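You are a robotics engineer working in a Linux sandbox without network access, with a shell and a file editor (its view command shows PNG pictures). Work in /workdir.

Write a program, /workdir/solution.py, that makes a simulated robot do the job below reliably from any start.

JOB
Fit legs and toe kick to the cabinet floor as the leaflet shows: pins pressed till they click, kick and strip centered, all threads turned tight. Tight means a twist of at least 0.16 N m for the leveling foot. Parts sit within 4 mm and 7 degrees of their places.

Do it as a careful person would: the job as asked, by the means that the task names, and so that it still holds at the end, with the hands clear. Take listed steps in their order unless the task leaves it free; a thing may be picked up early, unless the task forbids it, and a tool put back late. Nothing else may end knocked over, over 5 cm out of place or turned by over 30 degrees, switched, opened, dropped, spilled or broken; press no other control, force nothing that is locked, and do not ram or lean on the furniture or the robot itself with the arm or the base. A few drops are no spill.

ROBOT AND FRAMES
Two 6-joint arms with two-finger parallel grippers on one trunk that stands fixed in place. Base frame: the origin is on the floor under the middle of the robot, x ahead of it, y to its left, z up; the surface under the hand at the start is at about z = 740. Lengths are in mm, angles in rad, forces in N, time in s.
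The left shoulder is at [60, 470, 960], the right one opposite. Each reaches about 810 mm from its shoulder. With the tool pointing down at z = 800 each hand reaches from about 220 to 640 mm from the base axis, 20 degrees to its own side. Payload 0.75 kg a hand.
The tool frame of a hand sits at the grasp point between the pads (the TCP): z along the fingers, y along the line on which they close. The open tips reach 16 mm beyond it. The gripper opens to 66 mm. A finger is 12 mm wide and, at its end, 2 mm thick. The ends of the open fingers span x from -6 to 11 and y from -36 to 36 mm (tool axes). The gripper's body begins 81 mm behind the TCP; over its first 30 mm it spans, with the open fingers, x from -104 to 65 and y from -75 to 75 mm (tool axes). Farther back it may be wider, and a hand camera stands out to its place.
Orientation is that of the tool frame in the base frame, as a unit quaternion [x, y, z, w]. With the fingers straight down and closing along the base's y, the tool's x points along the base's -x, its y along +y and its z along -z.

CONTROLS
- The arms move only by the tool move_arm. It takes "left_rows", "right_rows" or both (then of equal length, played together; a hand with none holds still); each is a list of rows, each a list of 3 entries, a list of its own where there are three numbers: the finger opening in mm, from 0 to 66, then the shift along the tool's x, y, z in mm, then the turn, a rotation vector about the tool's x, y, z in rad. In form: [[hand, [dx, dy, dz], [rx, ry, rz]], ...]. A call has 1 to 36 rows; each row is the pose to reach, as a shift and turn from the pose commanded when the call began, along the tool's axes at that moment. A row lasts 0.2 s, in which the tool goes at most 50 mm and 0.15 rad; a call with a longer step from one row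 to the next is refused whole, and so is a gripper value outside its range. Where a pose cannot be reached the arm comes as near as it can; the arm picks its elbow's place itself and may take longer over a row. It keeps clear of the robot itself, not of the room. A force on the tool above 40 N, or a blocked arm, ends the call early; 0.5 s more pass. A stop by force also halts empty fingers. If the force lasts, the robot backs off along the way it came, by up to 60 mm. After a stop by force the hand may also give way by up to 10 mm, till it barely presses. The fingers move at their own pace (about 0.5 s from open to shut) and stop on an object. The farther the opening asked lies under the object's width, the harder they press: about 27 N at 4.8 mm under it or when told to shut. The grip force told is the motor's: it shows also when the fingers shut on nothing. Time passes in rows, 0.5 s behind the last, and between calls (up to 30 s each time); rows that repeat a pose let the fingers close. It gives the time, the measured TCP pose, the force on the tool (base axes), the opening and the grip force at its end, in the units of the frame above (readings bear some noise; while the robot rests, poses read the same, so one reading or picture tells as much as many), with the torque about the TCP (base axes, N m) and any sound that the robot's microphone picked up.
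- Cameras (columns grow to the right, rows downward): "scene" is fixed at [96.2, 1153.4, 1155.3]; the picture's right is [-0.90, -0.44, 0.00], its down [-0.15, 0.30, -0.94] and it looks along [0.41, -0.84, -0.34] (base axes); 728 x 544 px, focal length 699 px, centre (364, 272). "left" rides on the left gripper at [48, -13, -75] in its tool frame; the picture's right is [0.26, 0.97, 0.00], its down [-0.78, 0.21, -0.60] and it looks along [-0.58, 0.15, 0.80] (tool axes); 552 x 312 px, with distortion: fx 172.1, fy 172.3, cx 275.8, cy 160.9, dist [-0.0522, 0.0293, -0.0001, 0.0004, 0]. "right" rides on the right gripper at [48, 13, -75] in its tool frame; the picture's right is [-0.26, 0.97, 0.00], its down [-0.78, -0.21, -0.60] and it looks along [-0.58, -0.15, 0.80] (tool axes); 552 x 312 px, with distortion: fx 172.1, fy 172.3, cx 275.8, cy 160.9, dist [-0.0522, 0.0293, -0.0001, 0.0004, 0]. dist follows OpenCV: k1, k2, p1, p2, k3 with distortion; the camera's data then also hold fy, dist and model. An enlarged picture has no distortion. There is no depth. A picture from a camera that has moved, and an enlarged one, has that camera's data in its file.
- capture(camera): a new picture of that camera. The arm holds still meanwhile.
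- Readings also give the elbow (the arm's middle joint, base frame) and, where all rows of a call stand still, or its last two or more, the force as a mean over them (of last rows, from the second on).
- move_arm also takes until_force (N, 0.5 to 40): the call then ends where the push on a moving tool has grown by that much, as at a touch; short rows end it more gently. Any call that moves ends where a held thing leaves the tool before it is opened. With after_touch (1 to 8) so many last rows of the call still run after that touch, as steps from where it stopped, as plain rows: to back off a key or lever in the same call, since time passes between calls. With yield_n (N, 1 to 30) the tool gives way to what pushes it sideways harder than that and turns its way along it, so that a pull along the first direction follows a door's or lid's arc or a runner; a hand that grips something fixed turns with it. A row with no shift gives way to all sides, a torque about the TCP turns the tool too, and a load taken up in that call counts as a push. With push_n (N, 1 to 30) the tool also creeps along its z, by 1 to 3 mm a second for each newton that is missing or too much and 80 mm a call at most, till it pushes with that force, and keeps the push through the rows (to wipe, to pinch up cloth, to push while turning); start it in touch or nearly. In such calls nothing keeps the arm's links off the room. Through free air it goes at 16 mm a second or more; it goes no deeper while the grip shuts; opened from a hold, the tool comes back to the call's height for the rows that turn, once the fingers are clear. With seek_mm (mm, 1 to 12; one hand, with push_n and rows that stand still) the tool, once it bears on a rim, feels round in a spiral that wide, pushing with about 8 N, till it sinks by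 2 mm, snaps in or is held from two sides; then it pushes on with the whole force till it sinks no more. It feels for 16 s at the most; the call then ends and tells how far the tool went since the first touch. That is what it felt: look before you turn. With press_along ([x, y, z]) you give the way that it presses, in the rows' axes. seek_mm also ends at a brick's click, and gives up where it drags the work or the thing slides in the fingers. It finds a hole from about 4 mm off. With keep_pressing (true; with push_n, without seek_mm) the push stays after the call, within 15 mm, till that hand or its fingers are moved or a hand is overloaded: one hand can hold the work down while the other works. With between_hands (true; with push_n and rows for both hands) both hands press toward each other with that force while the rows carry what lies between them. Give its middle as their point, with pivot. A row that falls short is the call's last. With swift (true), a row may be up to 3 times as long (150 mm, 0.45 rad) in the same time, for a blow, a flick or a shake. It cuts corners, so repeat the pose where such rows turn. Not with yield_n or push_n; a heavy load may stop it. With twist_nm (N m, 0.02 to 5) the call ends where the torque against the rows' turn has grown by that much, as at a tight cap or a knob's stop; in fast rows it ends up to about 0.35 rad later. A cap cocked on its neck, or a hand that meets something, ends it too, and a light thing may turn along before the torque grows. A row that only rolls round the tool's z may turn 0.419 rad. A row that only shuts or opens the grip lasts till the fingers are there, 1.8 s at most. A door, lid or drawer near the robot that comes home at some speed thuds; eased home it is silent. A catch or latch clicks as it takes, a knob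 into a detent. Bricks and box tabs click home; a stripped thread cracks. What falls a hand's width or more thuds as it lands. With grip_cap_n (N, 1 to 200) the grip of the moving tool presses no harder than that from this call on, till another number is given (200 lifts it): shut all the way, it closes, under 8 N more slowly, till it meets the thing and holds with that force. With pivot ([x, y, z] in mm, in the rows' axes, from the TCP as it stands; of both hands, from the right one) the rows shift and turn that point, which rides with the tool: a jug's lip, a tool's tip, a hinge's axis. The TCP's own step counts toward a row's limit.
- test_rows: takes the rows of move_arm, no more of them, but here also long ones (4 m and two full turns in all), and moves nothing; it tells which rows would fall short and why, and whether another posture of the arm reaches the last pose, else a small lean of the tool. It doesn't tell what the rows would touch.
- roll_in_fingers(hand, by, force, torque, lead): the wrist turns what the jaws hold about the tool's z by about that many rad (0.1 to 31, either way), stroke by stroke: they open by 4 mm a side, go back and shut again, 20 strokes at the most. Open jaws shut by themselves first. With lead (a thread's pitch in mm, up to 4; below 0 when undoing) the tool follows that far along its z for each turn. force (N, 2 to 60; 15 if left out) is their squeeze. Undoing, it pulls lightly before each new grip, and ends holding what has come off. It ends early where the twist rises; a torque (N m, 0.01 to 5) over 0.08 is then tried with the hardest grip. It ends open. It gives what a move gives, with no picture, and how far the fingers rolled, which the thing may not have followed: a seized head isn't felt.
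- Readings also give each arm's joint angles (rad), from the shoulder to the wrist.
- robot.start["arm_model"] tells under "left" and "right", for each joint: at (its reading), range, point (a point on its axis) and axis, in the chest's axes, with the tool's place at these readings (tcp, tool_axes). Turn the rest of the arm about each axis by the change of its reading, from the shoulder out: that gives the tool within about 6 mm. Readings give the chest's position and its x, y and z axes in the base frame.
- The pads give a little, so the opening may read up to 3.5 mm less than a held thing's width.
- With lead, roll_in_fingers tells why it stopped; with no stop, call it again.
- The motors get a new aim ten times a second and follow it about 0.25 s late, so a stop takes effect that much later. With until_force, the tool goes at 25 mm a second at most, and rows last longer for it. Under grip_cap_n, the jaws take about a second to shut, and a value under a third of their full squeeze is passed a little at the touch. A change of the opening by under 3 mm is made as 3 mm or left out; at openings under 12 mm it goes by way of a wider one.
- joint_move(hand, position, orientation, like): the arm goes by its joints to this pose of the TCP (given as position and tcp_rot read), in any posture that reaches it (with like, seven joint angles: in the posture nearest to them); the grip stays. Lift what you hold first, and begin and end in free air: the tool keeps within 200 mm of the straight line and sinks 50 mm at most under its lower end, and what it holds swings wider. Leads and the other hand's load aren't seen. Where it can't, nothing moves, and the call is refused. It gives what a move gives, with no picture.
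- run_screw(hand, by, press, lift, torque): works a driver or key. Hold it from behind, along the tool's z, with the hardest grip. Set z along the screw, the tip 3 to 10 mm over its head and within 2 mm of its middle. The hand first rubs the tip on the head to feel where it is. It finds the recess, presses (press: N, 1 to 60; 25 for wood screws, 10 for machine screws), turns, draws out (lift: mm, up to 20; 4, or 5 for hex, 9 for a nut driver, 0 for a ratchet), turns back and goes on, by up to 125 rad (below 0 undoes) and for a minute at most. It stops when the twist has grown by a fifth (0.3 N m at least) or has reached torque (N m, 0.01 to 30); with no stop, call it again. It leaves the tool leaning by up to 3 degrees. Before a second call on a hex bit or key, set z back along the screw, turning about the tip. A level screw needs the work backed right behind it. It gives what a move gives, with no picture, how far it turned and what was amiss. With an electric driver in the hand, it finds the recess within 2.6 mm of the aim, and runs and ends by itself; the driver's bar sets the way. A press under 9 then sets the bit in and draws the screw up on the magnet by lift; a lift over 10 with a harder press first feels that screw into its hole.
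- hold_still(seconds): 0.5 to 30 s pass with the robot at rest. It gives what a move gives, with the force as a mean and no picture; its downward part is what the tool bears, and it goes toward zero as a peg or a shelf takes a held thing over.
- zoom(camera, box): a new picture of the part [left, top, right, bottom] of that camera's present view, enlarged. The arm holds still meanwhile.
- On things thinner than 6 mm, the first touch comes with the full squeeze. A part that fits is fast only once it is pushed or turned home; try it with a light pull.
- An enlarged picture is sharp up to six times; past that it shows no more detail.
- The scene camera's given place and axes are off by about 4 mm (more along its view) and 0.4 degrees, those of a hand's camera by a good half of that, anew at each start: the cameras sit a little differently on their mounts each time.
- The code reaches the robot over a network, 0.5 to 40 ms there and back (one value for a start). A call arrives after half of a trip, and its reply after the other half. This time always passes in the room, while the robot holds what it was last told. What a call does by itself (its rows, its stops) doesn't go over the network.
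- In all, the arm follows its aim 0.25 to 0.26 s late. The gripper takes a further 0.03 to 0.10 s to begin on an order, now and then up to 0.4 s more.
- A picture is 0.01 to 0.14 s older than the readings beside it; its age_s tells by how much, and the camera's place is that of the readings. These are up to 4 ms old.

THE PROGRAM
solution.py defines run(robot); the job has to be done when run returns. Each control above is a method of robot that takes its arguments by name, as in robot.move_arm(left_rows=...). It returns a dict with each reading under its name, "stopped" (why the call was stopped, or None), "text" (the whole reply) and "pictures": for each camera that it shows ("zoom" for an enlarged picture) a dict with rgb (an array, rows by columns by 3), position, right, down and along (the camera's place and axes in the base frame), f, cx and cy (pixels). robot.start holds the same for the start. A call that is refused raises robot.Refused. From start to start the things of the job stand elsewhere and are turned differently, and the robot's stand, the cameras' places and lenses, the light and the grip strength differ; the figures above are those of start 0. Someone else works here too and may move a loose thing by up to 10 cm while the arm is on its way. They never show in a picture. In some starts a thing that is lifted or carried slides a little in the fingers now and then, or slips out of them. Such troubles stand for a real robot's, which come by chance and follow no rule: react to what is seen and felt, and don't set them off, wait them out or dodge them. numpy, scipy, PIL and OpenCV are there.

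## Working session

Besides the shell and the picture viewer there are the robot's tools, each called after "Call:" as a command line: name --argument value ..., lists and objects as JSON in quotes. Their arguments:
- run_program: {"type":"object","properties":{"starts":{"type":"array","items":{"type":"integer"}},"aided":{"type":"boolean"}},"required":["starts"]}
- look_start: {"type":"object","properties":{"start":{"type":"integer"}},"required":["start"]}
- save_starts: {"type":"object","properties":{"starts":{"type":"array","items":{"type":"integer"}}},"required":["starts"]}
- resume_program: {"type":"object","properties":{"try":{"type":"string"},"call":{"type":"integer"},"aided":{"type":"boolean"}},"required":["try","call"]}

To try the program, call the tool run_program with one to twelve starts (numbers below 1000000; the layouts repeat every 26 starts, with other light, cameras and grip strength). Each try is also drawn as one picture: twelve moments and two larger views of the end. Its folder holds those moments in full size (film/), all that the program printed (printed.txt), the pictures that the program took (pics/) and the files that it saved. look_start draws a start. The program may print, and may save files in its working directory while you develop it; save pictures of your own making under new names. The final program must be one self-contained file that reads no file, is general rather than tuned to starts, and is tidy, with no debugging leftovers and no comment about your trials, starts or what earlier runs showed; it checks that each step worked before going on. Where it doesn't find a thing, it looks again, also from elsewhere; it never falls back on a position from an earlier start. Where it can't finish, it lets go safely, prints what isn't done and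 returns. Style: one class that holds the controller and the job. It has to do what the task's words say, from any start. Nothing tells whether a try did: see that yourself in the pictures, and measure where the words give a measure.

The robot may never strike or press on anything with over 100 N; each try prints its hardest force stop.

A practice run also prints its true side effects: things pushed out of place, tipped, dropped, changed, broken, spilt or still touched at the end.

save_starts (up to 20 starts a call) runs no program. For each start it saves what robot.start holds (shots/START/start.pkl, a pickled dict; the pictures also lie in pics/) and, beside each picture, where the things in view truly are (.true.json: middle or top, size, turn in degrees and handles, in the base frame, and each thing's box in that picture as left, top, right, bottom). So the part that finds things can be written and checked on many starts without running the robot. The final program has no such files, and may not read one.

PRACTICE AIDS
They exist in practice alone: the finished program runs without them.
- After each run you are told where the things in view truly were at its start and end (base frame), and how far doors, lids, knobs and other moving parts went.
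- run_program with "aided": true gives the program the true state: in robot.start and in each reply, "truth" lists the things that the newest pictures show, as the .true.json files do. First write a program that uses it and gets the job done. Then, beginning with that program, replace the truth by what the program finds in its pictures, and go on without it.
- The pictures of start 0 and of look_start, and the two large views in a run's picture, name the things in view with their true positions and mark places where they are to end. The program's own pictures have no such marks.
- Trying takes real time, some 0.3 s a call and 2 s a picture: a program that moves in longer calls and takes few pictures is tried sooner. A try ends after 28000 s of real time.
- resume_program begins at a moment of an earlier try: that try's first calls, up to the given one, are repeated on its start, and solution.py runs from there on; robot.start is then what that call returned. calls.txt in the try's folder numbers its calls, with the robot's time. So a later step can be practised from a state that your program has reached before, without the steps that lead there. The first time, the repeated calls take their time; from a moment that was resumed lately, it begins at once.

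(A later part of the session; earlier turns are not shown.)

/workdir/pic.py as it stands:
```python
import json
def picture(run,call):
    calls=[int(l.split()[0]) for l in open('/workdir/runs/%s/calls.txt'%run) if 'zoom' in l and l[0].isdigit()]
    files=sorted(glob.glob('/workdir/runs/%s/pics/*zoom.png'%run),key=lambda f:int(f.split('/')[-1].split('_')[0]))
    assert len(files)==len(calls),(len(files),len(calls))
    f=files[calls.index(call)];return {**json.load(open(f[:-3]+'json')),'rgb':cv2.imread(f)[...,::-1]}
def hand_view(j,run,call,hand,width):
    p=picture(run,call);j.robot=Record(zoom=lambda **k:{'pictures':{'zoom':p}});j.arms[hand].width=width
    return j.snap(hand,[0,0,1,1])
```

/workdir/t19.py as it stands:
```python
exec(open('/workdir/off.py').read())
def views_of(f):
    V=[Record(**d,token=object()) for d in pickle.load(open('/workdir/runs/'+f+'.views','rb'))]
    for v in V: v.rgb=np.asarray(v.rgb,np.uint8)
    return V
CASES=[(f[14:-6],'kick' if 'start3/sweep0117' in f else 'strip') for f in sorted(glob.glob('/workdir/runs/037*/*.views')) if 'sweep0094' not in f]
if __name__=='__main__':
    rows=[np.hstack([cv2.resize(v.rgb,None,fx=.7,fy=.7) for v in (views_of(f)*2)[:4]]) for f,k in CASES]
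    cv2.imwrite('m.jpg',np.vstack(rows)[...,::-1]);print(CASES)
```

```bash
cd /workdir; cat dbg.py explib.py exp.py build.sh; ls runs/039_start13 | head -80; tail -60 runs/039_start13/log.txt
```

```text
import sys, pickle, time, os, traceback, glob
np.set_printoptions(suppress=True,precision=1,linewidth=220)
_t0=time.time();_log=open('log.txt','a');_n=[0]
def log(*a):
    print(f'[{time.time()-_t0:4.0f} #{_n[0]}]',*[round(x,2) if isinstance(x,float) else x for x in a],file=_log,flush=True)
def slim(v): return dict(rgb=np.clip(v.raw,0,255).astype(np.uint8),f=v.f,cx=v.centre[0]+.5,cy=v.centre[1]+.5,T=v.T,tool=v.tool,hand=v.hand,q=v.q,width=v.width)
_mv=make_view
def make_view(p):
    v=_mv(p);v.raw=p['rgb'];v.n=_n[0];return v
CAP=[1500]
class Count:
    def __init__(s,r): s._r=r
    def __getattr__(s,k):
        a=getattr(s._r,k)
        if k in('start','Refused'): return a
        def f(**kw):
            if _n[0]>CAP[0]: log('CAP');print('call cap');raise SystemExit
            _n[0]+=1;r=a(**kw)
            if k not in('zoom','capture'):
                t=r['text'];extra=[l for l in t.split('\n') if not l.startswith(('left_','right_','chest','clock','left joints','right joints','stops so far'))]
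                if extra: log('TEXT',k,' | '.join(extra)[:400])
                print(_n[0],k,{a:b for a,b in kw.items() if 'rows' not in a},r.get('clock'),r['stopped'],' | '.join(extra)[:700],file=open('replies.txt','a'))
            return r
        return f
def g6(A,B): return gap(A,B)*[1,1,1,57.3,57.3,57.3]
def save(j,name):
    pickle.dump(({k:v for k,v in vars(j).items() if k not in('robot','mishaps') and not callable(v)},_n[0]),open(f'{name}.state','wb'));log('STATE',name)
def restore(robot,f):
    d,n=pickle.load(open('/workdir/runs/'+f+'.state','rb'));j=CabinetBase.__new__(CabinetBase);vars(j).update(d);j.robot=Count(robot);_n[0]=n;j.mishaps=(Trouble,ValueError,LookupError,robot.Refused)
    if not hasattr(j,'clicks'):
        j.clicks=0;j.fitted={(t.kind,t.slot):t for t in j.things if hasattr(t,'slot')}
        for (k,s),t in j.fitted.items(): t.T=j.panel.T@FITS[k].seats[s]
        for a in j.arms.values():
            a.synced=True
            if a.held: a.held.score=0;a.held.hold.pinch=apply(a.held.hold.T,a.held.hold.point)
    if not hasattr(j,'vacant'): j.vacant=[]
    for k,v in (('lost',[]),('clock',0),('deadline',1e9),('busy',None)): vars(j).setdefault(k,v)
    c=j.clicks;j.note(robot.start);j.clicks=c
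    if not hasattr(j,'scene'): j.scene=lens_of(pickle.load(open('/workdir/shots/'+f.split('start')[1].split('/')[0]+'/start.pkl','rb'))['pictures']['scene'])
    return j
def overlay(view,items,name,screens=()):
    im=(255*(np.clip(view.rgb,0,255)/255)**.6).astype(np.uint8);im=cv2.resize(im,None,fx=1.5,fy=1.5,interpolation=cv2.INTER_CUBIC)
    for s,T,col in items:
        P=visible_edges(view,s,T,screens)[0]
        for (u,v) in (project(view,P)[0]+.5)*1.5-.5: cv2.circle(im,(int(u*16),int(v*16)),12,col,-1,cv2.LINE_AA,4)
    os.makedirs('ov',exist_ok=True);cv2.imwrite(f'ov/{view.n:04d}_{name}.jpg',im[...,::-1])
_fit=fit;SHOW=[False]
def fit(s,T0,prior,views,screens=(),blur=4.,start=None):
    r=_fit(s,T0,prior,views,screens,blur,start)
    if SHOW[0] and len(views)==1 and hasattr(views[0],'n') and sys._getframe(1).f_code.co_name not in('agree','find_near','<genexpr>','sight_panel') and sys._getframe(2).f_code.co_name!='<genexpr>':
        if SHOW[0]>1: pickle.dump((_n[0],[k for k in SHAPES if SHAPES[k] is s],T0,prior,dict(rgb=views[0].raw,f=views[0].f,cx=views[0].centre[0]+.5,cy=views[0].centre[1]+.5),views[0].T,views[0].screens,screens,blur,r.T),open('fits.pkl','ab'))
        k=[k for k in SHAPES if SHAPES[k] is s];k=k[0] if k else 'x'
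        overlay(views[0],[(s,T0,(255,0,0)),(s,r.T,(0,255,0))],k,screens);log('  fit',k,float(r.score),int(r.seen),g6(r.T,T0),'sd',np.round(np.sqrt(np.diag(r.cov))*[1,1,1,57.3,57.3,57.3]*10).astype(int))
    return r
def traced(name,show=lambda a,r:r):
    f=getattr(CabinetBase,name)
    def g(self,*a,**k):
        r=f(self,*a,**k);safe(lambda:log(name,*show(self,a,r)));return r
    setattr(CabinetBase,name,g)
traced('settle',lambda j,a,r:(r,'trim',(j.arms[a[0]].trim*1e3).round()))
traced('rediscover',lambda j,a,r:(a[0].kind,middle_of(a[0])))
_send=CabinetBase.send
def _s(self,hand,poses,**o):
    r=_send(self,hand,poses,**o);a=self.arms[hand]
    pickle.dump((_n[0],hand,[inverse(hand,p) for p in poses],a.q,a.force,a.torque,r,bool(o)),open('moves.pkl','ab'));return r
CabinetBase.send=_s

def safe(f,*a):
    try: f(*a)
    except Exception as e: log('LOGGING FAILED',repr(e))
def logged(name,pre=None,post=None):
    f=getattr(CabinetBase,name)
    def g(self,*a,**k):
        if pre: safe(pre,self,*a)
        try: r=f(self,*a,**k)
        except Exception as e:
            if not hasattr(e,'told'): e.told=1;log('TROUBLE',repr(e),' < '.join(f'{x.name}:{x.lineno}' for x in traceback.extract_tb(e.__traceback__)[::-1] if x.name!='g'))
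            raise
        if post: safe(post,self,r,*a)
        return r
    setattr(CabinetBase,name,g)
def _tilt(T): return int(round(np.degrees(angle_between(T[:3,2],-EZ))))
logged('pick',lambda j,m:log('PICK',m.thing.kind,middle_of(m.thing).round(),m.hand,'cost',float(m.cost),'last',m.last,'tilt',_tilt(m.source@m.stance),_tilt(m.goal@inv(m.hold.T)),'swing',(rotvec(m.stance@m.hold.T)/DEG).round(),'w',m.hold.width,'to',m.goal[:3,3].round()))
logged('peck',None,lambda j,r,h,seat,entry,nose,aside:log('  peck',r,aside[:2],apply(inv(seat)@j.carried(h),nose)-nose-entry*EZ))
logged('sink',None,lambda j,r,h,seat,level,f:log('  sink',level,float(r),g6(j.carried(h),seat),j.arms[h].force))
logged('trace',None,lambda j,r,h,P,*a:log('  trace',len(P),g6(j.tool(h),P[-1]),'twist',float(j.arms[h].torque@j.tool(h)[:3,2]),'F',j.arms[h].force))
logged('sight_bar',None,lambda j,r,b:log('BAR',r,g6(inv(j.panel.T)@b.T,FITS[b.kind].seats[0])))
logged('shift',None,lambda j,r,h,seat,l:log('  shift',g6(inv(seat)@j.carried(h),frame(EZ*l))))
logged('stroke_for',None,lambda j,r,*a:log('stroke',r[0],len(r[1]),_tilt(r[1][0])))
logged('follow_panel',lambda j,h:log('follow_panel',j.panel.T[:3,3]),lambda j,r,h:log('  ->',j.panel.T[:3,3],heading(j.panel.T)/DEG))
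logged('recover',lambda j:log('RECOVER',[(h,a.width,bool(a.held)) for h,a in j.arms.items()]))
def _sv(j,r):
    import resource
    log('THINGS',' '.join('%s:%.2f'%(t.kind,t.score) for t in j.things if hasattr(t,'score')),'MB',resource.getrusage(resource.RUSAGE_SELF).ru_maxrss//1024);save(j,'survey');SHOW[0]=1
logged('survey',None,_sv)
logged('complete',lambda j,k,s:log('STEP',k,s),lambda j,r,k,s:(log('DONE',k,s,'clock',j.arms['left'].reply['clock']),save(j,k+str(s))))
for _k in('insert','press','tighten','centre','park'): logged(_k)
logged('push',None,lambda j,r,h,tool,pt,*a:log('  push',r,j.clicks,g6(j.tool(h),tool)[:3],j.arms[h].force))
logged('lay_aside',lambda j,h:log('ASIDE',j.arms[h].held.thing.kind))
def rest_of(j,skip=()):
    try:
        for kind,way in FITS.items():
            for slot in range(len(way.seats)):
                if (kind,slot) not in j.fitted and (kind,slot) not in skip and kind not in skip: j.complete(kind,slot)
    except j.mishaps as e: print('Stopped',e)
    for h in SIDE: j.park(h)
_tw=CabinetBase.twist
def _t(j,h):
    r=_tw(j,h)
    if sys._getframe(1).f_code.co_name=='wring': log('  wring',float(r),j.arms[h].width,j.arms[h].reply[h+'_grasp_force'])
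    return r
CabinetBase.twist=_t
def fresh(robot,run='032'):
    for f in glob.glob('/workdir/shots/*/start.pkl'):
        s=pickle.load(open(f,'rb'))
        if norm(np.array(s['left_position'])-robot.start['left_position'])<.5 and norm(np.array(s['right_position'])-robot.start['right_position'])<.5:
            n=f.split('/')[-2];break
    j=restore(robot,'%s_start%s/survey'%('032' if int(n)<13 else '035',n));j.n=int(n);j.busy=None;_n[0]=0;SHOW[0]=1
    for a in j.arms.values(): a.synced=False;a.command=a.read;a.trim*=0;a.opening=66.
    return j
def shot(j,name,cam='scene'):
    cv2.imwrite(name+'.png',np.asarray(j.robot.capture(camera=cam)['pictures'][cam]['rgb'],np.uint8)[...,::-1])

def keep_views(views,name):
    pickle.dump([{k:(v.raw if k=='rgb' else x) for k,x in vars(v).items() if k not in('raw','token')} for v in views],open(name+'.views','wb'))
_sw=CabinetBase.sweep
def _sweep(j,hand,spots):
    v=_sw(j,hand,spots)
    if sys._getframe(1).f_code.co_name!='survey': keep_views(v,'sweep%04d'%_n[0]);save(j,'sweep%04d'%_n[0])
    return v
CabinetBase.sweep=_sweep
logged('make_room',lambda j,t:log('MAKE ROOM',t.kind))
def run(robot): CabinetBase(Count(robot)).work()
#!/bin/bash
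# usage: build.sh [experiment file]   (no argument: the final program)
cd /workdir
if [ -n "$1" ]; then cat src/[a-y]_*.py dbg.py explib.py $1 > solution.py; else cat src/[a-z]_*.py > solution.py; fi
python3 -m py_compile solution.py && rm -rf __pycache__/solution*
calls.txt
clip0.state
clip1.state
film
film.png
foot0.state
foot1.state
foot2.state
foot3.state
kick0.state
leg0.state
leg1.state
leg2.state
leg3.state
log.txt
moves.pkl
ov
pics
pin0.state
pin1.state
pin2.state
pin3.state
printed.txt
replies.txt
socket0.state
socket1.state
socket2.state
socket3.state
solution.py
strip0.state
survey.state
[6288 #885]   trace 12 [ 0.3  0.4  2.  -0.1 -0.5 78.7] twist 0.3 F [ 0.6  2.2 -0.4]
[6310 #891]   fit foot 0.88 56 [-0.4  0.1 -1.   0.   0.   0. ] sd [ 2  3  3  6  6 50]
[6320 #893] settle [-0.  -0.8 -1. ] trim [-0.  0.  1.  2. -1. -1.]
[6350 #895]   wring 0.06 43.2 16.5
[6367 #896]   wring 0.28 43.2 17.2
[6388 #897]   wring 0.27 43.2 16.1
[6408 #898]   wring 0.74 43.2 16.0
[6419 #900] DONE foot 3 clock 1233.7
[6419 #900] STATE foot3
[6419 #900] STEP kick 0
[6422 #900] PICK strip [505.  45. 748.] left cost 1.54 last True tilt 15 15 swing [-0.  0.  0.] w 19.2 to [308.  33. 758.]
[6451 #904]   fit strip 0.9 147 [-1.3  0.6 -0.1 -0.2  0.  -0. ] sd [ 3 35  6  4  7  1]
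[6460 #906] settle [-0.2 -0.7  0.7] trim [  5.   8. -17.  -2.   6.   6.]
[6469 #909]   fit strip 0.97 102 [0.1 0.3 0.  0.1 0.3 0.1] sd [19  2  7  8  5  2]
[6501 #915] PICK kick [598. 425. 780.] left cost 1.4 last True tilt 15 21 swing [-0.  0.  0.] w 12.0 to [425.  32. 814.]
[6516 #919]   fit kick 0.93 90 [0.6 2.  0.7 0.3 0.  0. ] sd [10 39 12  5  7  1]
[6519 #920] settle [-1.3 -0.4 -1.5] trim [ 5. -0.  1. -2.  0. 10.]
[6525 #923]   fit kick 0.8 29 [ 0.4  0.   0.2 -0.2  0.5 -0. ] sd [20  7  8  6  9  7]
[6559 #927]   fit kick 0.79 29 [ 0.2  0.   0.1 -0.   0.2  0. ] sd [20  7  8  6  9  7]
[6573 #931] settle [-0.7 -0.2 -0. ] trim [ 3. -0. -7.  1. -0.  6.]
[6607 #933]   trace 3 [ 0.9  4.7 -5.   1.2 -0.2  0.2] twist -0.01 F [-12.9   9.   -0.5]
[6647 #934]   trace 5 [ 1.4  3.8 -5.4  1.2  0.1  0.3] twist -0.06 F [ 7.5 -9.8 -2.5]
[6688 #937]   shift [-0.6  0.1 -0.5  0.1  0.2  0.1]
[6706 #938]   sink 0 -1.11 [-0.   2.8 -1.1  0.2  0.3  0.1] [ 4.8 -4.4 10.7]
[6742 #943]   fit panel 0.91 168 [ 0.3 -0.1 -0.2  0.   0.1  0. ] sd [1 2 6 3 4 1]
[6742 #943] BAR True [-4.1 -0.2 -0.4 -2.  -0.   0. ]
[6759 #947] settle [-0.  -0.1  0.6] trim [ 3.  3. -7. -1.  1.  7.]
[6829 #951]   shift [ 0.   0.1  1.5  0.2 -0.1  0.1]
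[6848 #952]   sink 0 -1.13 [-1.6  1.4 -1.1  0.1 -0.3  0.2] [-2.   3.2  1.4]
[6889 #957]   fit panel 0.9 167 [-0.6 -0.3 -0.1  0.   0.   0. ] sd [1 2 6 3 4 1]
[6889 #957] BAR True [-1.  -1.1  0.7 -2.5 -0.  -0.1]
[6889 #957] DONE kick 0 clock 1424.9
[6889 #957] STATE kick0
[6889 #957] STEP strip 0
[6889 #957] PICK strip [310.  31. 766.] left cost 2.08 last True tilt 20 25 swing [-0. -0.  0.] w 19.2 to [435.  32. 869.]
[6901 #960]   fit strip 0.87 140 [-0.4 -0.2 -0.4 -0.2  0.   0.1] sd [ 2 36  6  4  7  1]
[6907 #962] settle [-0.1 -0.1 -0.9] trim [ 3.  5. -7. -4. -1. 10.]
[6929 #965]   fit strip 0.97 93 [-0.2  0.3 -0.5  0.1 -0.   0. ] sd [19  2  8  7  5  3]
[6942 #968]   fit strip 0.91 91 [ 0.   0.   0.1  0.  -0.  -0. ] sd [19  2  8  7  5  3]
[6956 #971] settle [-0.7 -0.7 -2.1] trim [  3.  12. -25.   3.   8.   7.]
[7011 #973]   trace 3 [-4.8 -2.6 -6.   0.5  0.6 -0.4] twist -0.04 F [ 14.8 -11.6  -2.9]
[7071 #974]   trace 5 [-3.7 -4.  -6.3  0.4  0.6 -0.3] twist -0.01 F [11.4 -9.4 -2.2]
[7124 #977]   shift [ 0.8  0.3 -0.1 -0.2 -0.  -0.1]
[7144 #978]   sink 0 -3.79 [-0.5  2.2 -3.8  0.4 -0.1 -0.2] [-0.8  1.5  7.9]
[7190 #983]   fit panel 0.92 167 [-0.1 -0.5 -0.2  0.   0.   0. ] sd [1 2 6 3 4 1]
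[7190 #983] BAR True [-2.2  5.2 -0.6 -2.5 -0.1 -0.1]
[7214 #988] settle [ 0.8 -0.6  1.4] trim [  2.   9. -12.  -1.   7.   3.]
[7287 #992]   shift [ 0.9 -0.1 -1.3  0.   0.1 -0.1]
[7304 #993]   sink 0 -0.35 [-1.8 -0.8 -0.3 -0.  -0.3 -0.1] [ 4.6 -4.9  3.2]
[7357 #998]   fit panel 0.92 167 [-0.3 -0.5 -0.2  0.   0.   0. ] sd [1 2 6 3 4 1]
[7357 #998] BAR True [-0.   5.5  0.3 -4.1  0.  -0.1]
[7380 #1003] settle [-0.2 -0.5  0.7] trim [  2.   8. -17.   0.   8.   3.]
[7438 #1006]   shift [-0.4  0.  -0.7 -0.1  0.  -0.1]
[7453 #1007]   sink 0 0.36 [-0.5  1.   0.4 -0.2 -0.4 -0. ] [ 8.7 -8.3  8.5]
[7496 #1012]   fit panel 0.92 168 [-0.1 -0.2 -0.2  0.   0.1  0. ] sd [1 2 6 3 4 1]
[7496 #1012] BAR True [-0.2  5.2  0.5 -3.8  0.  -0.1]
[7496 #1012] DONE strip 0 clock 1507.1
[7496 #1012] STATE strip0
[7496 #1012] RECOVER [('left', 0.0, False), ('right', 62.2, False)]
[7503 #1013] RECOVER [('left', 0.0, False), ('right', 62.2, False)]
```

```bash
cd /workdir; cat runs/039_start13/printed.txt; for s in 13 20 21 22 11 43 44; do echo == $s; grep -E "BAR|STEP (kick|strip)|sink 0" runs/039_start$s/log.txt | sed -n '/STEP kick/,$p'; done; ls runs/039_start13/film; head -c 1500 runs/039_start13/calls.txt
```

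```text
== 13
[6419 #900] STEP kick 0
[6706 #938]   sink 0 -1.11 [-0.   2.8 -1.1  0.2  0.3  0.1] [ 4.8 -4.4 10.7]
[6742 #943] BAR True [-4.1 -0.2 -0.4 -2.  -0.   0. ]
[6848 #952]   sink 0 -1.13 [-1.6  1.4 -1.1  0.1 -0.3  0.2] [-2.   3.2  1.4]
[6889 #957] BAR True [-1.  -1.1  0.7 -2.5 -0.  -0.1]
[6889 #957] STEP strip 0
[7144 #978]   sink 0 -3.79 [-0.5  2.2 -3.8  0.4 -0.1 -0.2] [-0.8  1.5  7.9]
[7190 #983] BAR True [-2.2  5.2 -0.6 -2.5 -0.1 -0.1]
[7304 #993]   sink 0 -0.35 [-1.8 -0.8 -0.3 -0.  -0.3 -0.1] [ 4.6 -4.9  3.2]
[7357 #998] BAR True [-0.   5.5  0.3 -4.1  0.  -0.1]
[7453 #1007]   sink 0 0.36 [-0.5  1.   0.4 -0.2 -0.4 -0. ] [ 8.7 -8.3  8.5]
[7496 #1012] BAR True [-0.2  5.2  0.5 -3.8  0.  -0.1]
== 20
[5295 #770] STEP kick 0
[5767 #805]   sink 0 -1.81 [-1.6  0.8 -1.8 -0.1  0.3  0.1] [ 1.7 -0.8  6.9]
[5840 #810] BAR True [-0.9 -1.1  0.4 -2.4 -0.1  0.1]
[5840 #810] STEP strip 0
[6190 #829]   sink 0 -3.58 [-0.7  2.3 -3.6  0.4 -0.2 -0.1] [-6.2  3.7  6.8]
[6239 #834] BAR True [-0.9  2.2 -0.6 -0.7 -0.   0.1]
[6351 #841]   sink 0 -0.42 [-0.6  0.4 -0.4  0.  -0.6  0. ] [ 4.7 -2.4  5.4]
[6412 #846] BAR True [-0.6  2.1 -0.7 -0.4 -0.   0.1]
[6482 #853]   sink 0 -0.35 [-0.8 -0.1 -0.4 -0.1 -0.4  0.1] [ 6.6 -3.8  3.5]
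[6513 #858] BAR True [-0.5  2.3 -0.7 -0.5 -0.   0.1]
== 21
[5670 #822] STEP kick 0
[5934 #842]   sink 0 -0.15 [ 0.9  0.6 -0.2  0.4  0.2 -0.1] [ 1.6  0.1 10.2]
[6006 #847] BAR True [ 1.6  0.8 -1.2 -2.8  0.  -0. ]
[6154 #854]   sink 0 -1.18 [-1.3  0.8 -1.2  0.   0.4  0.1] [-1.6  1.4  4.4]
[6222 #859] BAR True [-0.6 -1.6  0.4 -1.9 -0.   0.1]
[6222 #859] STEP strip 0
[6510 #879]   sink 0 -2.37 [ 0.9  0.1 -2.4  0.3  0.1  0.1] [-1.3  0.3  7.9]
[6535 #884] BAR True [-0.1  2.6 -1.  -0.9 -0.1  0.1]
[6585 #891]   sink 0 -1.03 [-0.7  0.5 -1.  -0.1 -0.1  0.1] [0.6 0.5 0.6]
[6611 #896] BAR True [-0.   1.8 -0.9 -0.3 -0.   0.1]
== 22
[5016 #769] STEP kick 0
[6060 #878]   sink 0 -0.31 [ 0.6 -0.5 -0.3  0.2 -0.1  0.3] [ 3.4 -1.3  9.6]
[6127 #883] BAR True [-0.4  0.2  0.1 -2.5 -0.  -0.1]
[6127 #883] STEP strip 0
[6419 #902]   sink 0 -2.69 [ 1.2  0.4 -2.7  0.2 -0.5 -0.1] [ 7.4 -4.4 11.9]
[6461 #907] BAR True [ 0.   5.6 -1.1 -2.6 -0.  -0.1]
[6532 #914]   sink 0 -0.18 [-2.2  0.8 -0.2  0.1 -0.3 -0.1] [-4.   3.7  2.4]
[6576 #919] BAR True [-0.5  6.1  0.5 -1.4  0.  -0.1]
[6660 #927]   sink 0 1.88 [-0.5 -0.   1.9 -0.  -0.4 -0. ] [0.6 0.6 7.5]
[6702 #932] BAR True [ 0.1  6.3 -0.3 -1.9 -0.  -0.1]
== 11
[5659 #788] STEP kick 0
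[5895 #806]   sink 0 -1.08 [-0.7  0.2 -1.1  0.1  0.2 -0.2] [ 0.4 -0.1 10.8]
[5949 #811] BAR True [ 0.4 -0.4 -0.7 -1.9  0.  -0.1]
[5949 #811] STEP strip 0
[6229 #829]   sink 0 -0.71 [-2.4 -0.1 -0.6 -0.   0.2 -0.5] [ 2.6  0.4 10.5]
[6488 #841]   sink 0 -0.63 [-0.5  1.6 -0.6  0.4  0.6 -0.2] [ 0.6 -0.3  8.2]
[6512 #846] BAR True [-3.1  2.4 -1.7 -0.7 -0.   0. ]
[6593 #855]   sink 0 -1.51 [-1.1 -0.5 -1.5 -0.2 -0.4  0. ] [-4.   2.2  2.2]
[6618 #860] BAR True [ 0.4  1.9 -1.1 -0.1 -0.   0.1]
== 43
[5900 #820] STEP kick 0
[6395 #855]   sink 0 -0.45 [ 1.9  0.7 -0.4  0.  -0.6  0.2] [-1.4  1.  10.2]
[6464 #860] BAR True [ 2.4  0.3 -0.3 -2.7 -0.  -0. ]
[6552 #866]   sink 0 -0.85 [-2.3  2.1 -0.8  0.4  0.7  0.2] [-3.2  3.3 -4.3]
[6585 #871] BAR True [-1.2 -1.5  0.8 -2.3 -0.   0.2]
[6585 #871] STEP strip 0
[6774 #889]   sink 0 -2.9 [ 2.  -0.3 -3.   0.2 -0.4 -0.1] [ 4.6 -2.4 11.2]
[6804 #894] BAR True [-0.3  3.3 -0.1 -1.4 -0.1  0.3]
[6907 #904]   sink 0 0.23 [-1.5  1.8  0.2  0.  -0.   0.3] [ 6.3 -4.2  0.3]
[6950 #909] BAR True [-1.   1.8  0.6  0.1  0.   0.1]
== 44
[6577 #935] STEP kick 0
[6870 #971]   sink 0 -0.45 [ 0.6  0.3 -0.4  0.1 -0.1  0.1] [ 5.3 -2.4 13.2]
[6918 #976] BAR True [-2.5  0.4 -0.3 -3.9 -0.   0.2]
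[7074 #986]   sink 0 0.68 [-0.2  1.6  0.7  0.2 -0.2  0.1] [11.3 -6.7  7.2]
[7175 #991] BAR True [-1.9 -0.4  0.2 -4.3 -0.  -0. ]
[7337 #1001]   sink 0 -0.13 [-1.4  1.5 -0.1  0.1 -0.   0.4] [ 3.7 -3.4 -2.1]
[7393 #1006] BAR True [-1.6 -1.   0.6 -2.9 -0.   0.1]
[7393 #1006] STEP strip 0
[7614 #1028]   sink 0 -3.64 [ 1.1  1.7 -3.7  0.1  0.2 -0. ] [-0.6  0.7 10.5]
[7647 #1033] BAR True [-1.4  4.5  0.3 -2.5 -0.   0.2]
[7792 #1043]   sink 0 0.71 [-1.   0.6  0.7 -0.1 -0.1  0.1] [ 4.7 -2.4  6.3]
[7854 #1048] BAR True [-1.5  5.2  0.1 -2.5  0.   0.1]
[7991 #1058]   sink 0 0.2 [ 2.5 -0.8  0.2  0.1 -0.2  0.1] [-8.7  6.1  4.8]
[8036 #1063] BAR True [ 1.6  5.3 -0.3 -3.  -0.   0.1]
00_0s.png
01_37s.png
02_88s.png
03_163s.png
04_229s.png
05_382s.png
06_529s.png
07_810s.png
08_946s.png
09_1106s.png
10_1362s.png
11_1510s.png
1 0.7 s joint_move
2 3.1 s move_arm
3 3.8 s joint_move
4 6.1 s move_arm
5 6.1 s zoom
6 6.2 s zoom
7 7.4 s move_arm
8 9.5 s move_arm
9 9.5 s zoom
10 11.7 s move_arm
11 11.8 s zoom
12 14.5 s move_arm
13 14.5 s zoom
14 19.0 s move_arm
15 19.0 s zoom
16 22.1 s move_arm
17 22.1 s zoom
18 26.8 s move_arm
19 26.8 s zoom
20 30.5 s move_arm
21 30.5 s zoom
22 31.9 s move_arm
23 31.9 s zoom
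24 33.7 s move_arm
25 33.7 s zoom
26 35.6 s move_arm
27 35.7 s zoom
28 37.4 s move_arm
29 37.4 s zoom
30 39.4 s move_arm
31 39.4 s zoom
32 41.5 s move_arm
33 41.5 s zoom
34 43.4 s move_arm
35 43.5 s zoom
36 45.4 s move_arm
37 45.4 s zoom
38 47.3 s move_arm
39 47.3 s zoom
40 49.3 s move_arm
41 49.3 s zoom
42 51.2 s move_arm
43 51.2 s zoom
44 52.3 s move_arm
45 53.9 s move_arm
46 53.9 s zoom
47 53.9 s zoom
48 55.2 s move_arm
49 58.5 s move_arm
50 58.5 s zoom
51 62.6 s move_arm
52 62.6 s zoom
53 67.7 s move_arm
54 67.7 s zoom
55 71.6 s move_arm
56 71.6 s zoom
57 76.9 s move_arm
58 76.9 s zoom
59 81.3 s move_arm
60 81.3 s zoom
61 82.8 s move_arm
62 82.9 s zoom
63 84.6 s move_arm
64 84.6 s zoom
65 86.5 s move_arm
66 86.5 s zoom
67 88.3 s move_arm
68 88.3 s zoom
69 90.4 s move_arm
70 90.4 s zoom
71 92.4 s move_arm
72 92.4 s zoom
73 94.5 s move_arm
74 94.5 s zoom
75 96.5 s move_arm
76 96.5 s zoom
77 98.2 s move_arm
78 128.2 s zoom
79 130.9 s move_arm
80 132.0 s move_arm
81 132.0 s zoom
82 133.4 s move_arm
83 134.3 s move_arm
84 135.7 s move_arm
85 135.7 s zoom
86 142.8 s move_arm
87 143.9 s move_arm
88 144.
```

View /workdir/runs/039_start13/film.png

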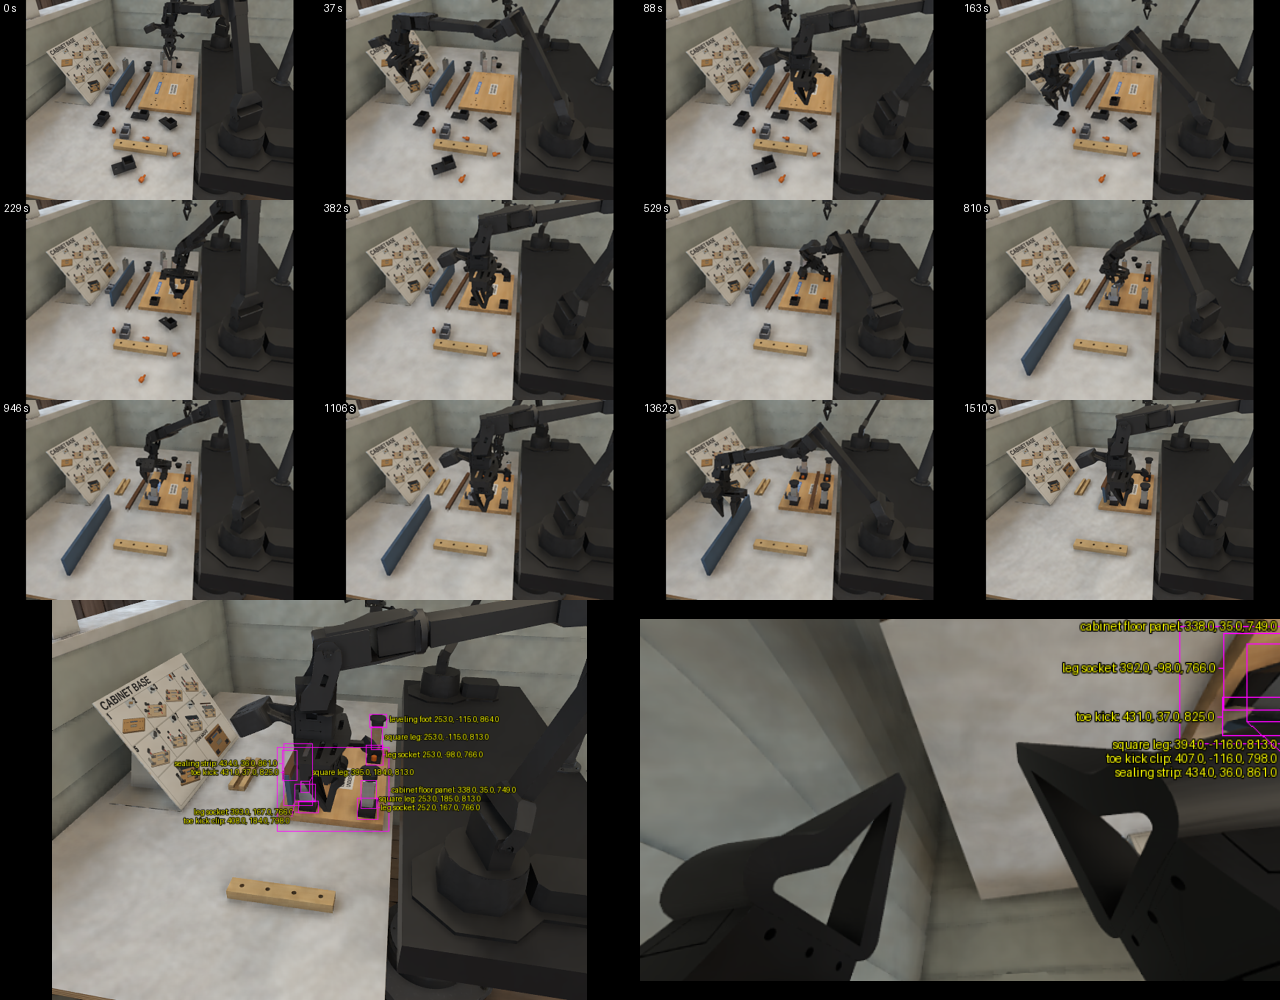

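```bash
cd /workdir; cat t24.py t25.py t23.py ed.py
```

```text
exec(open('/workdir/t16.py').read().split("if __name__")[0])
rng=np.random.default_rng(int(sys.argv[1]));prev={'socket':'socket1','pin':'pin1','leg':'leg0','clip':'leg3','foot':'foot0'}
for kind in sys.argv[3:]:
    t0=time.time();bad=[];n=0;lens=[]
    while n<int(sys.argv[2]):
        run='039_start%d'%rng.choice([13,20,21,22,11,12,43,44]);j=state(run+'/'+prev[kind])
        loose=[t for t in j.things if t.kind==kind and not t.fitted];t=loose[rng.integers(len(loose))]
        slot=4-len(loose) if kind!='clip' else 0
        goal=j.panel.T@FITS[kind].seats[slot]
        a=rng.random();p=middle_of(t)*(1-a)+a*goal[:3,3]+rng.normal(0,35,3)
        lv=PANEL_TOP if distance(SHAPES['panel'],apply(inv(j.panel.T),[[*p[:2],750]]))[0]<-5 else TABLE
        k=rng.integers(len(DOWNS[kind]));t.T=resting(kind,DOWNS[kind][k],p,rng.random()*6.3,lv)
        if p[0]<215 or min(distance(SHAPES[o.kind],apply(inv(o.T)@t.T,part_points(kind))).min() for o in j.things if o is not t and (o.kind!='panel' or lv==TABLE))<1: continue
        n+=1;r=chain_(j,t,twins(kind,goal),FITS[kind].entry+30);lens.append(len(r))
        if r[-1] in(None,'LOOP'):
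            near=sorted((round(distance(SHAPES[o.kind],apply(inv(o.T)@t.T,part_points(kind))).min()),o.kind) for o in j.things if o is not t and (o.kind!='panel' or lv==TABLE))[:2]
            bad.append(f'{run[9:]} down{k} {p[:2].round()} lv{lv:.0f} {r} {near}')
    print(kind,'fail',len(bad),'of',n,'carries',np.bincount(lens),'t',round(time.time()-t0));print('   '+'\n   '.join(bad),flush=True)
exec(open('/workdir/t19.py').read().split("CASES")[0]);exec(open('/workdir/pic.py').read());import re
s=SHAPES['strip'];_f=fit
def fit(*a,**k):
    r=_f(*a,**k);R.append('%d(%.2f)'%(r.seen*(r.score-.55),r.score));return r
R=[]
run='039_start12';j=state(run+'/sweep0890');V=views_of(run+'/sweep0890');sc=screens_of(j.things)
T0=find_fallen('strip',V,j.things).T
for call,T in ((893,T0),(910,resting('strip',(0,0,-1),np.array([344,200]),177*DEG,876))):
    v=hand_view(j,run,call,'left',44);R=[];f=side_up(T,v,sc);print(call,R,f.T[2,:3],apply(f.T,s.middle))
j=state(run+'/sweep0914');f=find_fallen('strip',views_of(run+'/sweep0914'),j.things);print('trestle',f.score,f.T[2,:3],apply(f.T,s.middle),heading(f.T)/DEG)
R=[];f=side_up(f.T,hand_view(j,run,910,'left',44),sc);print(R,f.T[2,:3],apply(f.T,s.middle))
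for n in (13,20,21,22,11,12,43,44):
    run='039_start%d'%n;L=open('/workdir/runs/%s/log.txt'%run).read()
    for k,m in enumerate(re.finditer(r'PICK strip.*?\] (left|right).*\n.*#(\d+)\]   fit strip',L)):
        if k>1: break
        j=state(run+('/foot3' if 'STEP strip' not in L[:m.start()] else '/kick0'));t=[t for t in j.things if t.kind=='strip'][0]
        v=hand_view(j,run,int(m[2]),m[1],44);R=[];f=side_up(t.T,v,screens_of(o for o in j.things if o is not t));print(n,m[2],R,f.T[2,2].round())
exec(open('/workdir/t19.py').read().split("CASES")[0]);exec(open('/workdir/t16.py').read().split("if __name__")[0].split('\n',1)[1])
j=state('039_start8/sweep0178');V=views_of('039_start8/sweep0178')
t0=time.time();top=table_top(V);print('edge',[GRID[top[:,c].argmax(),0,0] for c in range(0,318,20)],time.time()-t0)
f=find_parts('pin',V,j.things,1);print([(middle_of(p).round(),round(p.score,2)) for p in f])
j.things+=f;print(chain_(j,f[0],twins('pin',j.panel.T@FITS['pin'].seats[0]),44))
V=views_of('039_start8/sweep0214')+views_of('039_start8/sweep0237');t0=time.time();top=table_top(V);print('edge',[GRID[top[:,c].argmax(),0,0] for c in range(0,318,20)],time.time()-t0)
j=state('039_start8/sweep0178')
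for k in ('pin','socket','foot','leg','clip'):
    t0=time.time();print(k,[(middle_of(p).round(),round(p.score,2)) for p in find_parts(k,V,[t for t in j.things if t.kind!=k or t.fitted],LOOKS[k][0])],round(time.time()-t0))
b=find_bar('strip',V,screens_of(t for t in j.things if t.kind in('panel','kick')));print(middle_of(b),b.score)
j=state('039_start14/sweep0403');V=views_of('039_start14/sweep0403');top=table_top(V);print('edge',[GRID[top[:,c].argmax(),0,0] for c in range(0,318,20)])
f=find_parts('leg',V,j.things,1,DOWNS['leg']);j.things+=f;print(f[0].T.round(2),f[0].score);print(chain_(j,f[0],twins('leg',j.panel.T@FITS['leg'].seats[0]),52))
def sub(f,*pairs):
    f='/workdir/src/'+f;s=open(f).read()
    for a,b in zip(pairs[::2],pairs[1::2]):
        assert s.count(a)==1,(f,s.count(a),a)
        s=s.replace(a,b)
    open(f,'w').write(s)
def between(f,a,b):
    s=open('/workdir/src/'+f).read();i=s.index(a);return s[i:s.index(b,i)] if b else s[i:]
def swap(f,a,b,new):
    sub(f,between(f,a,b),new)
```

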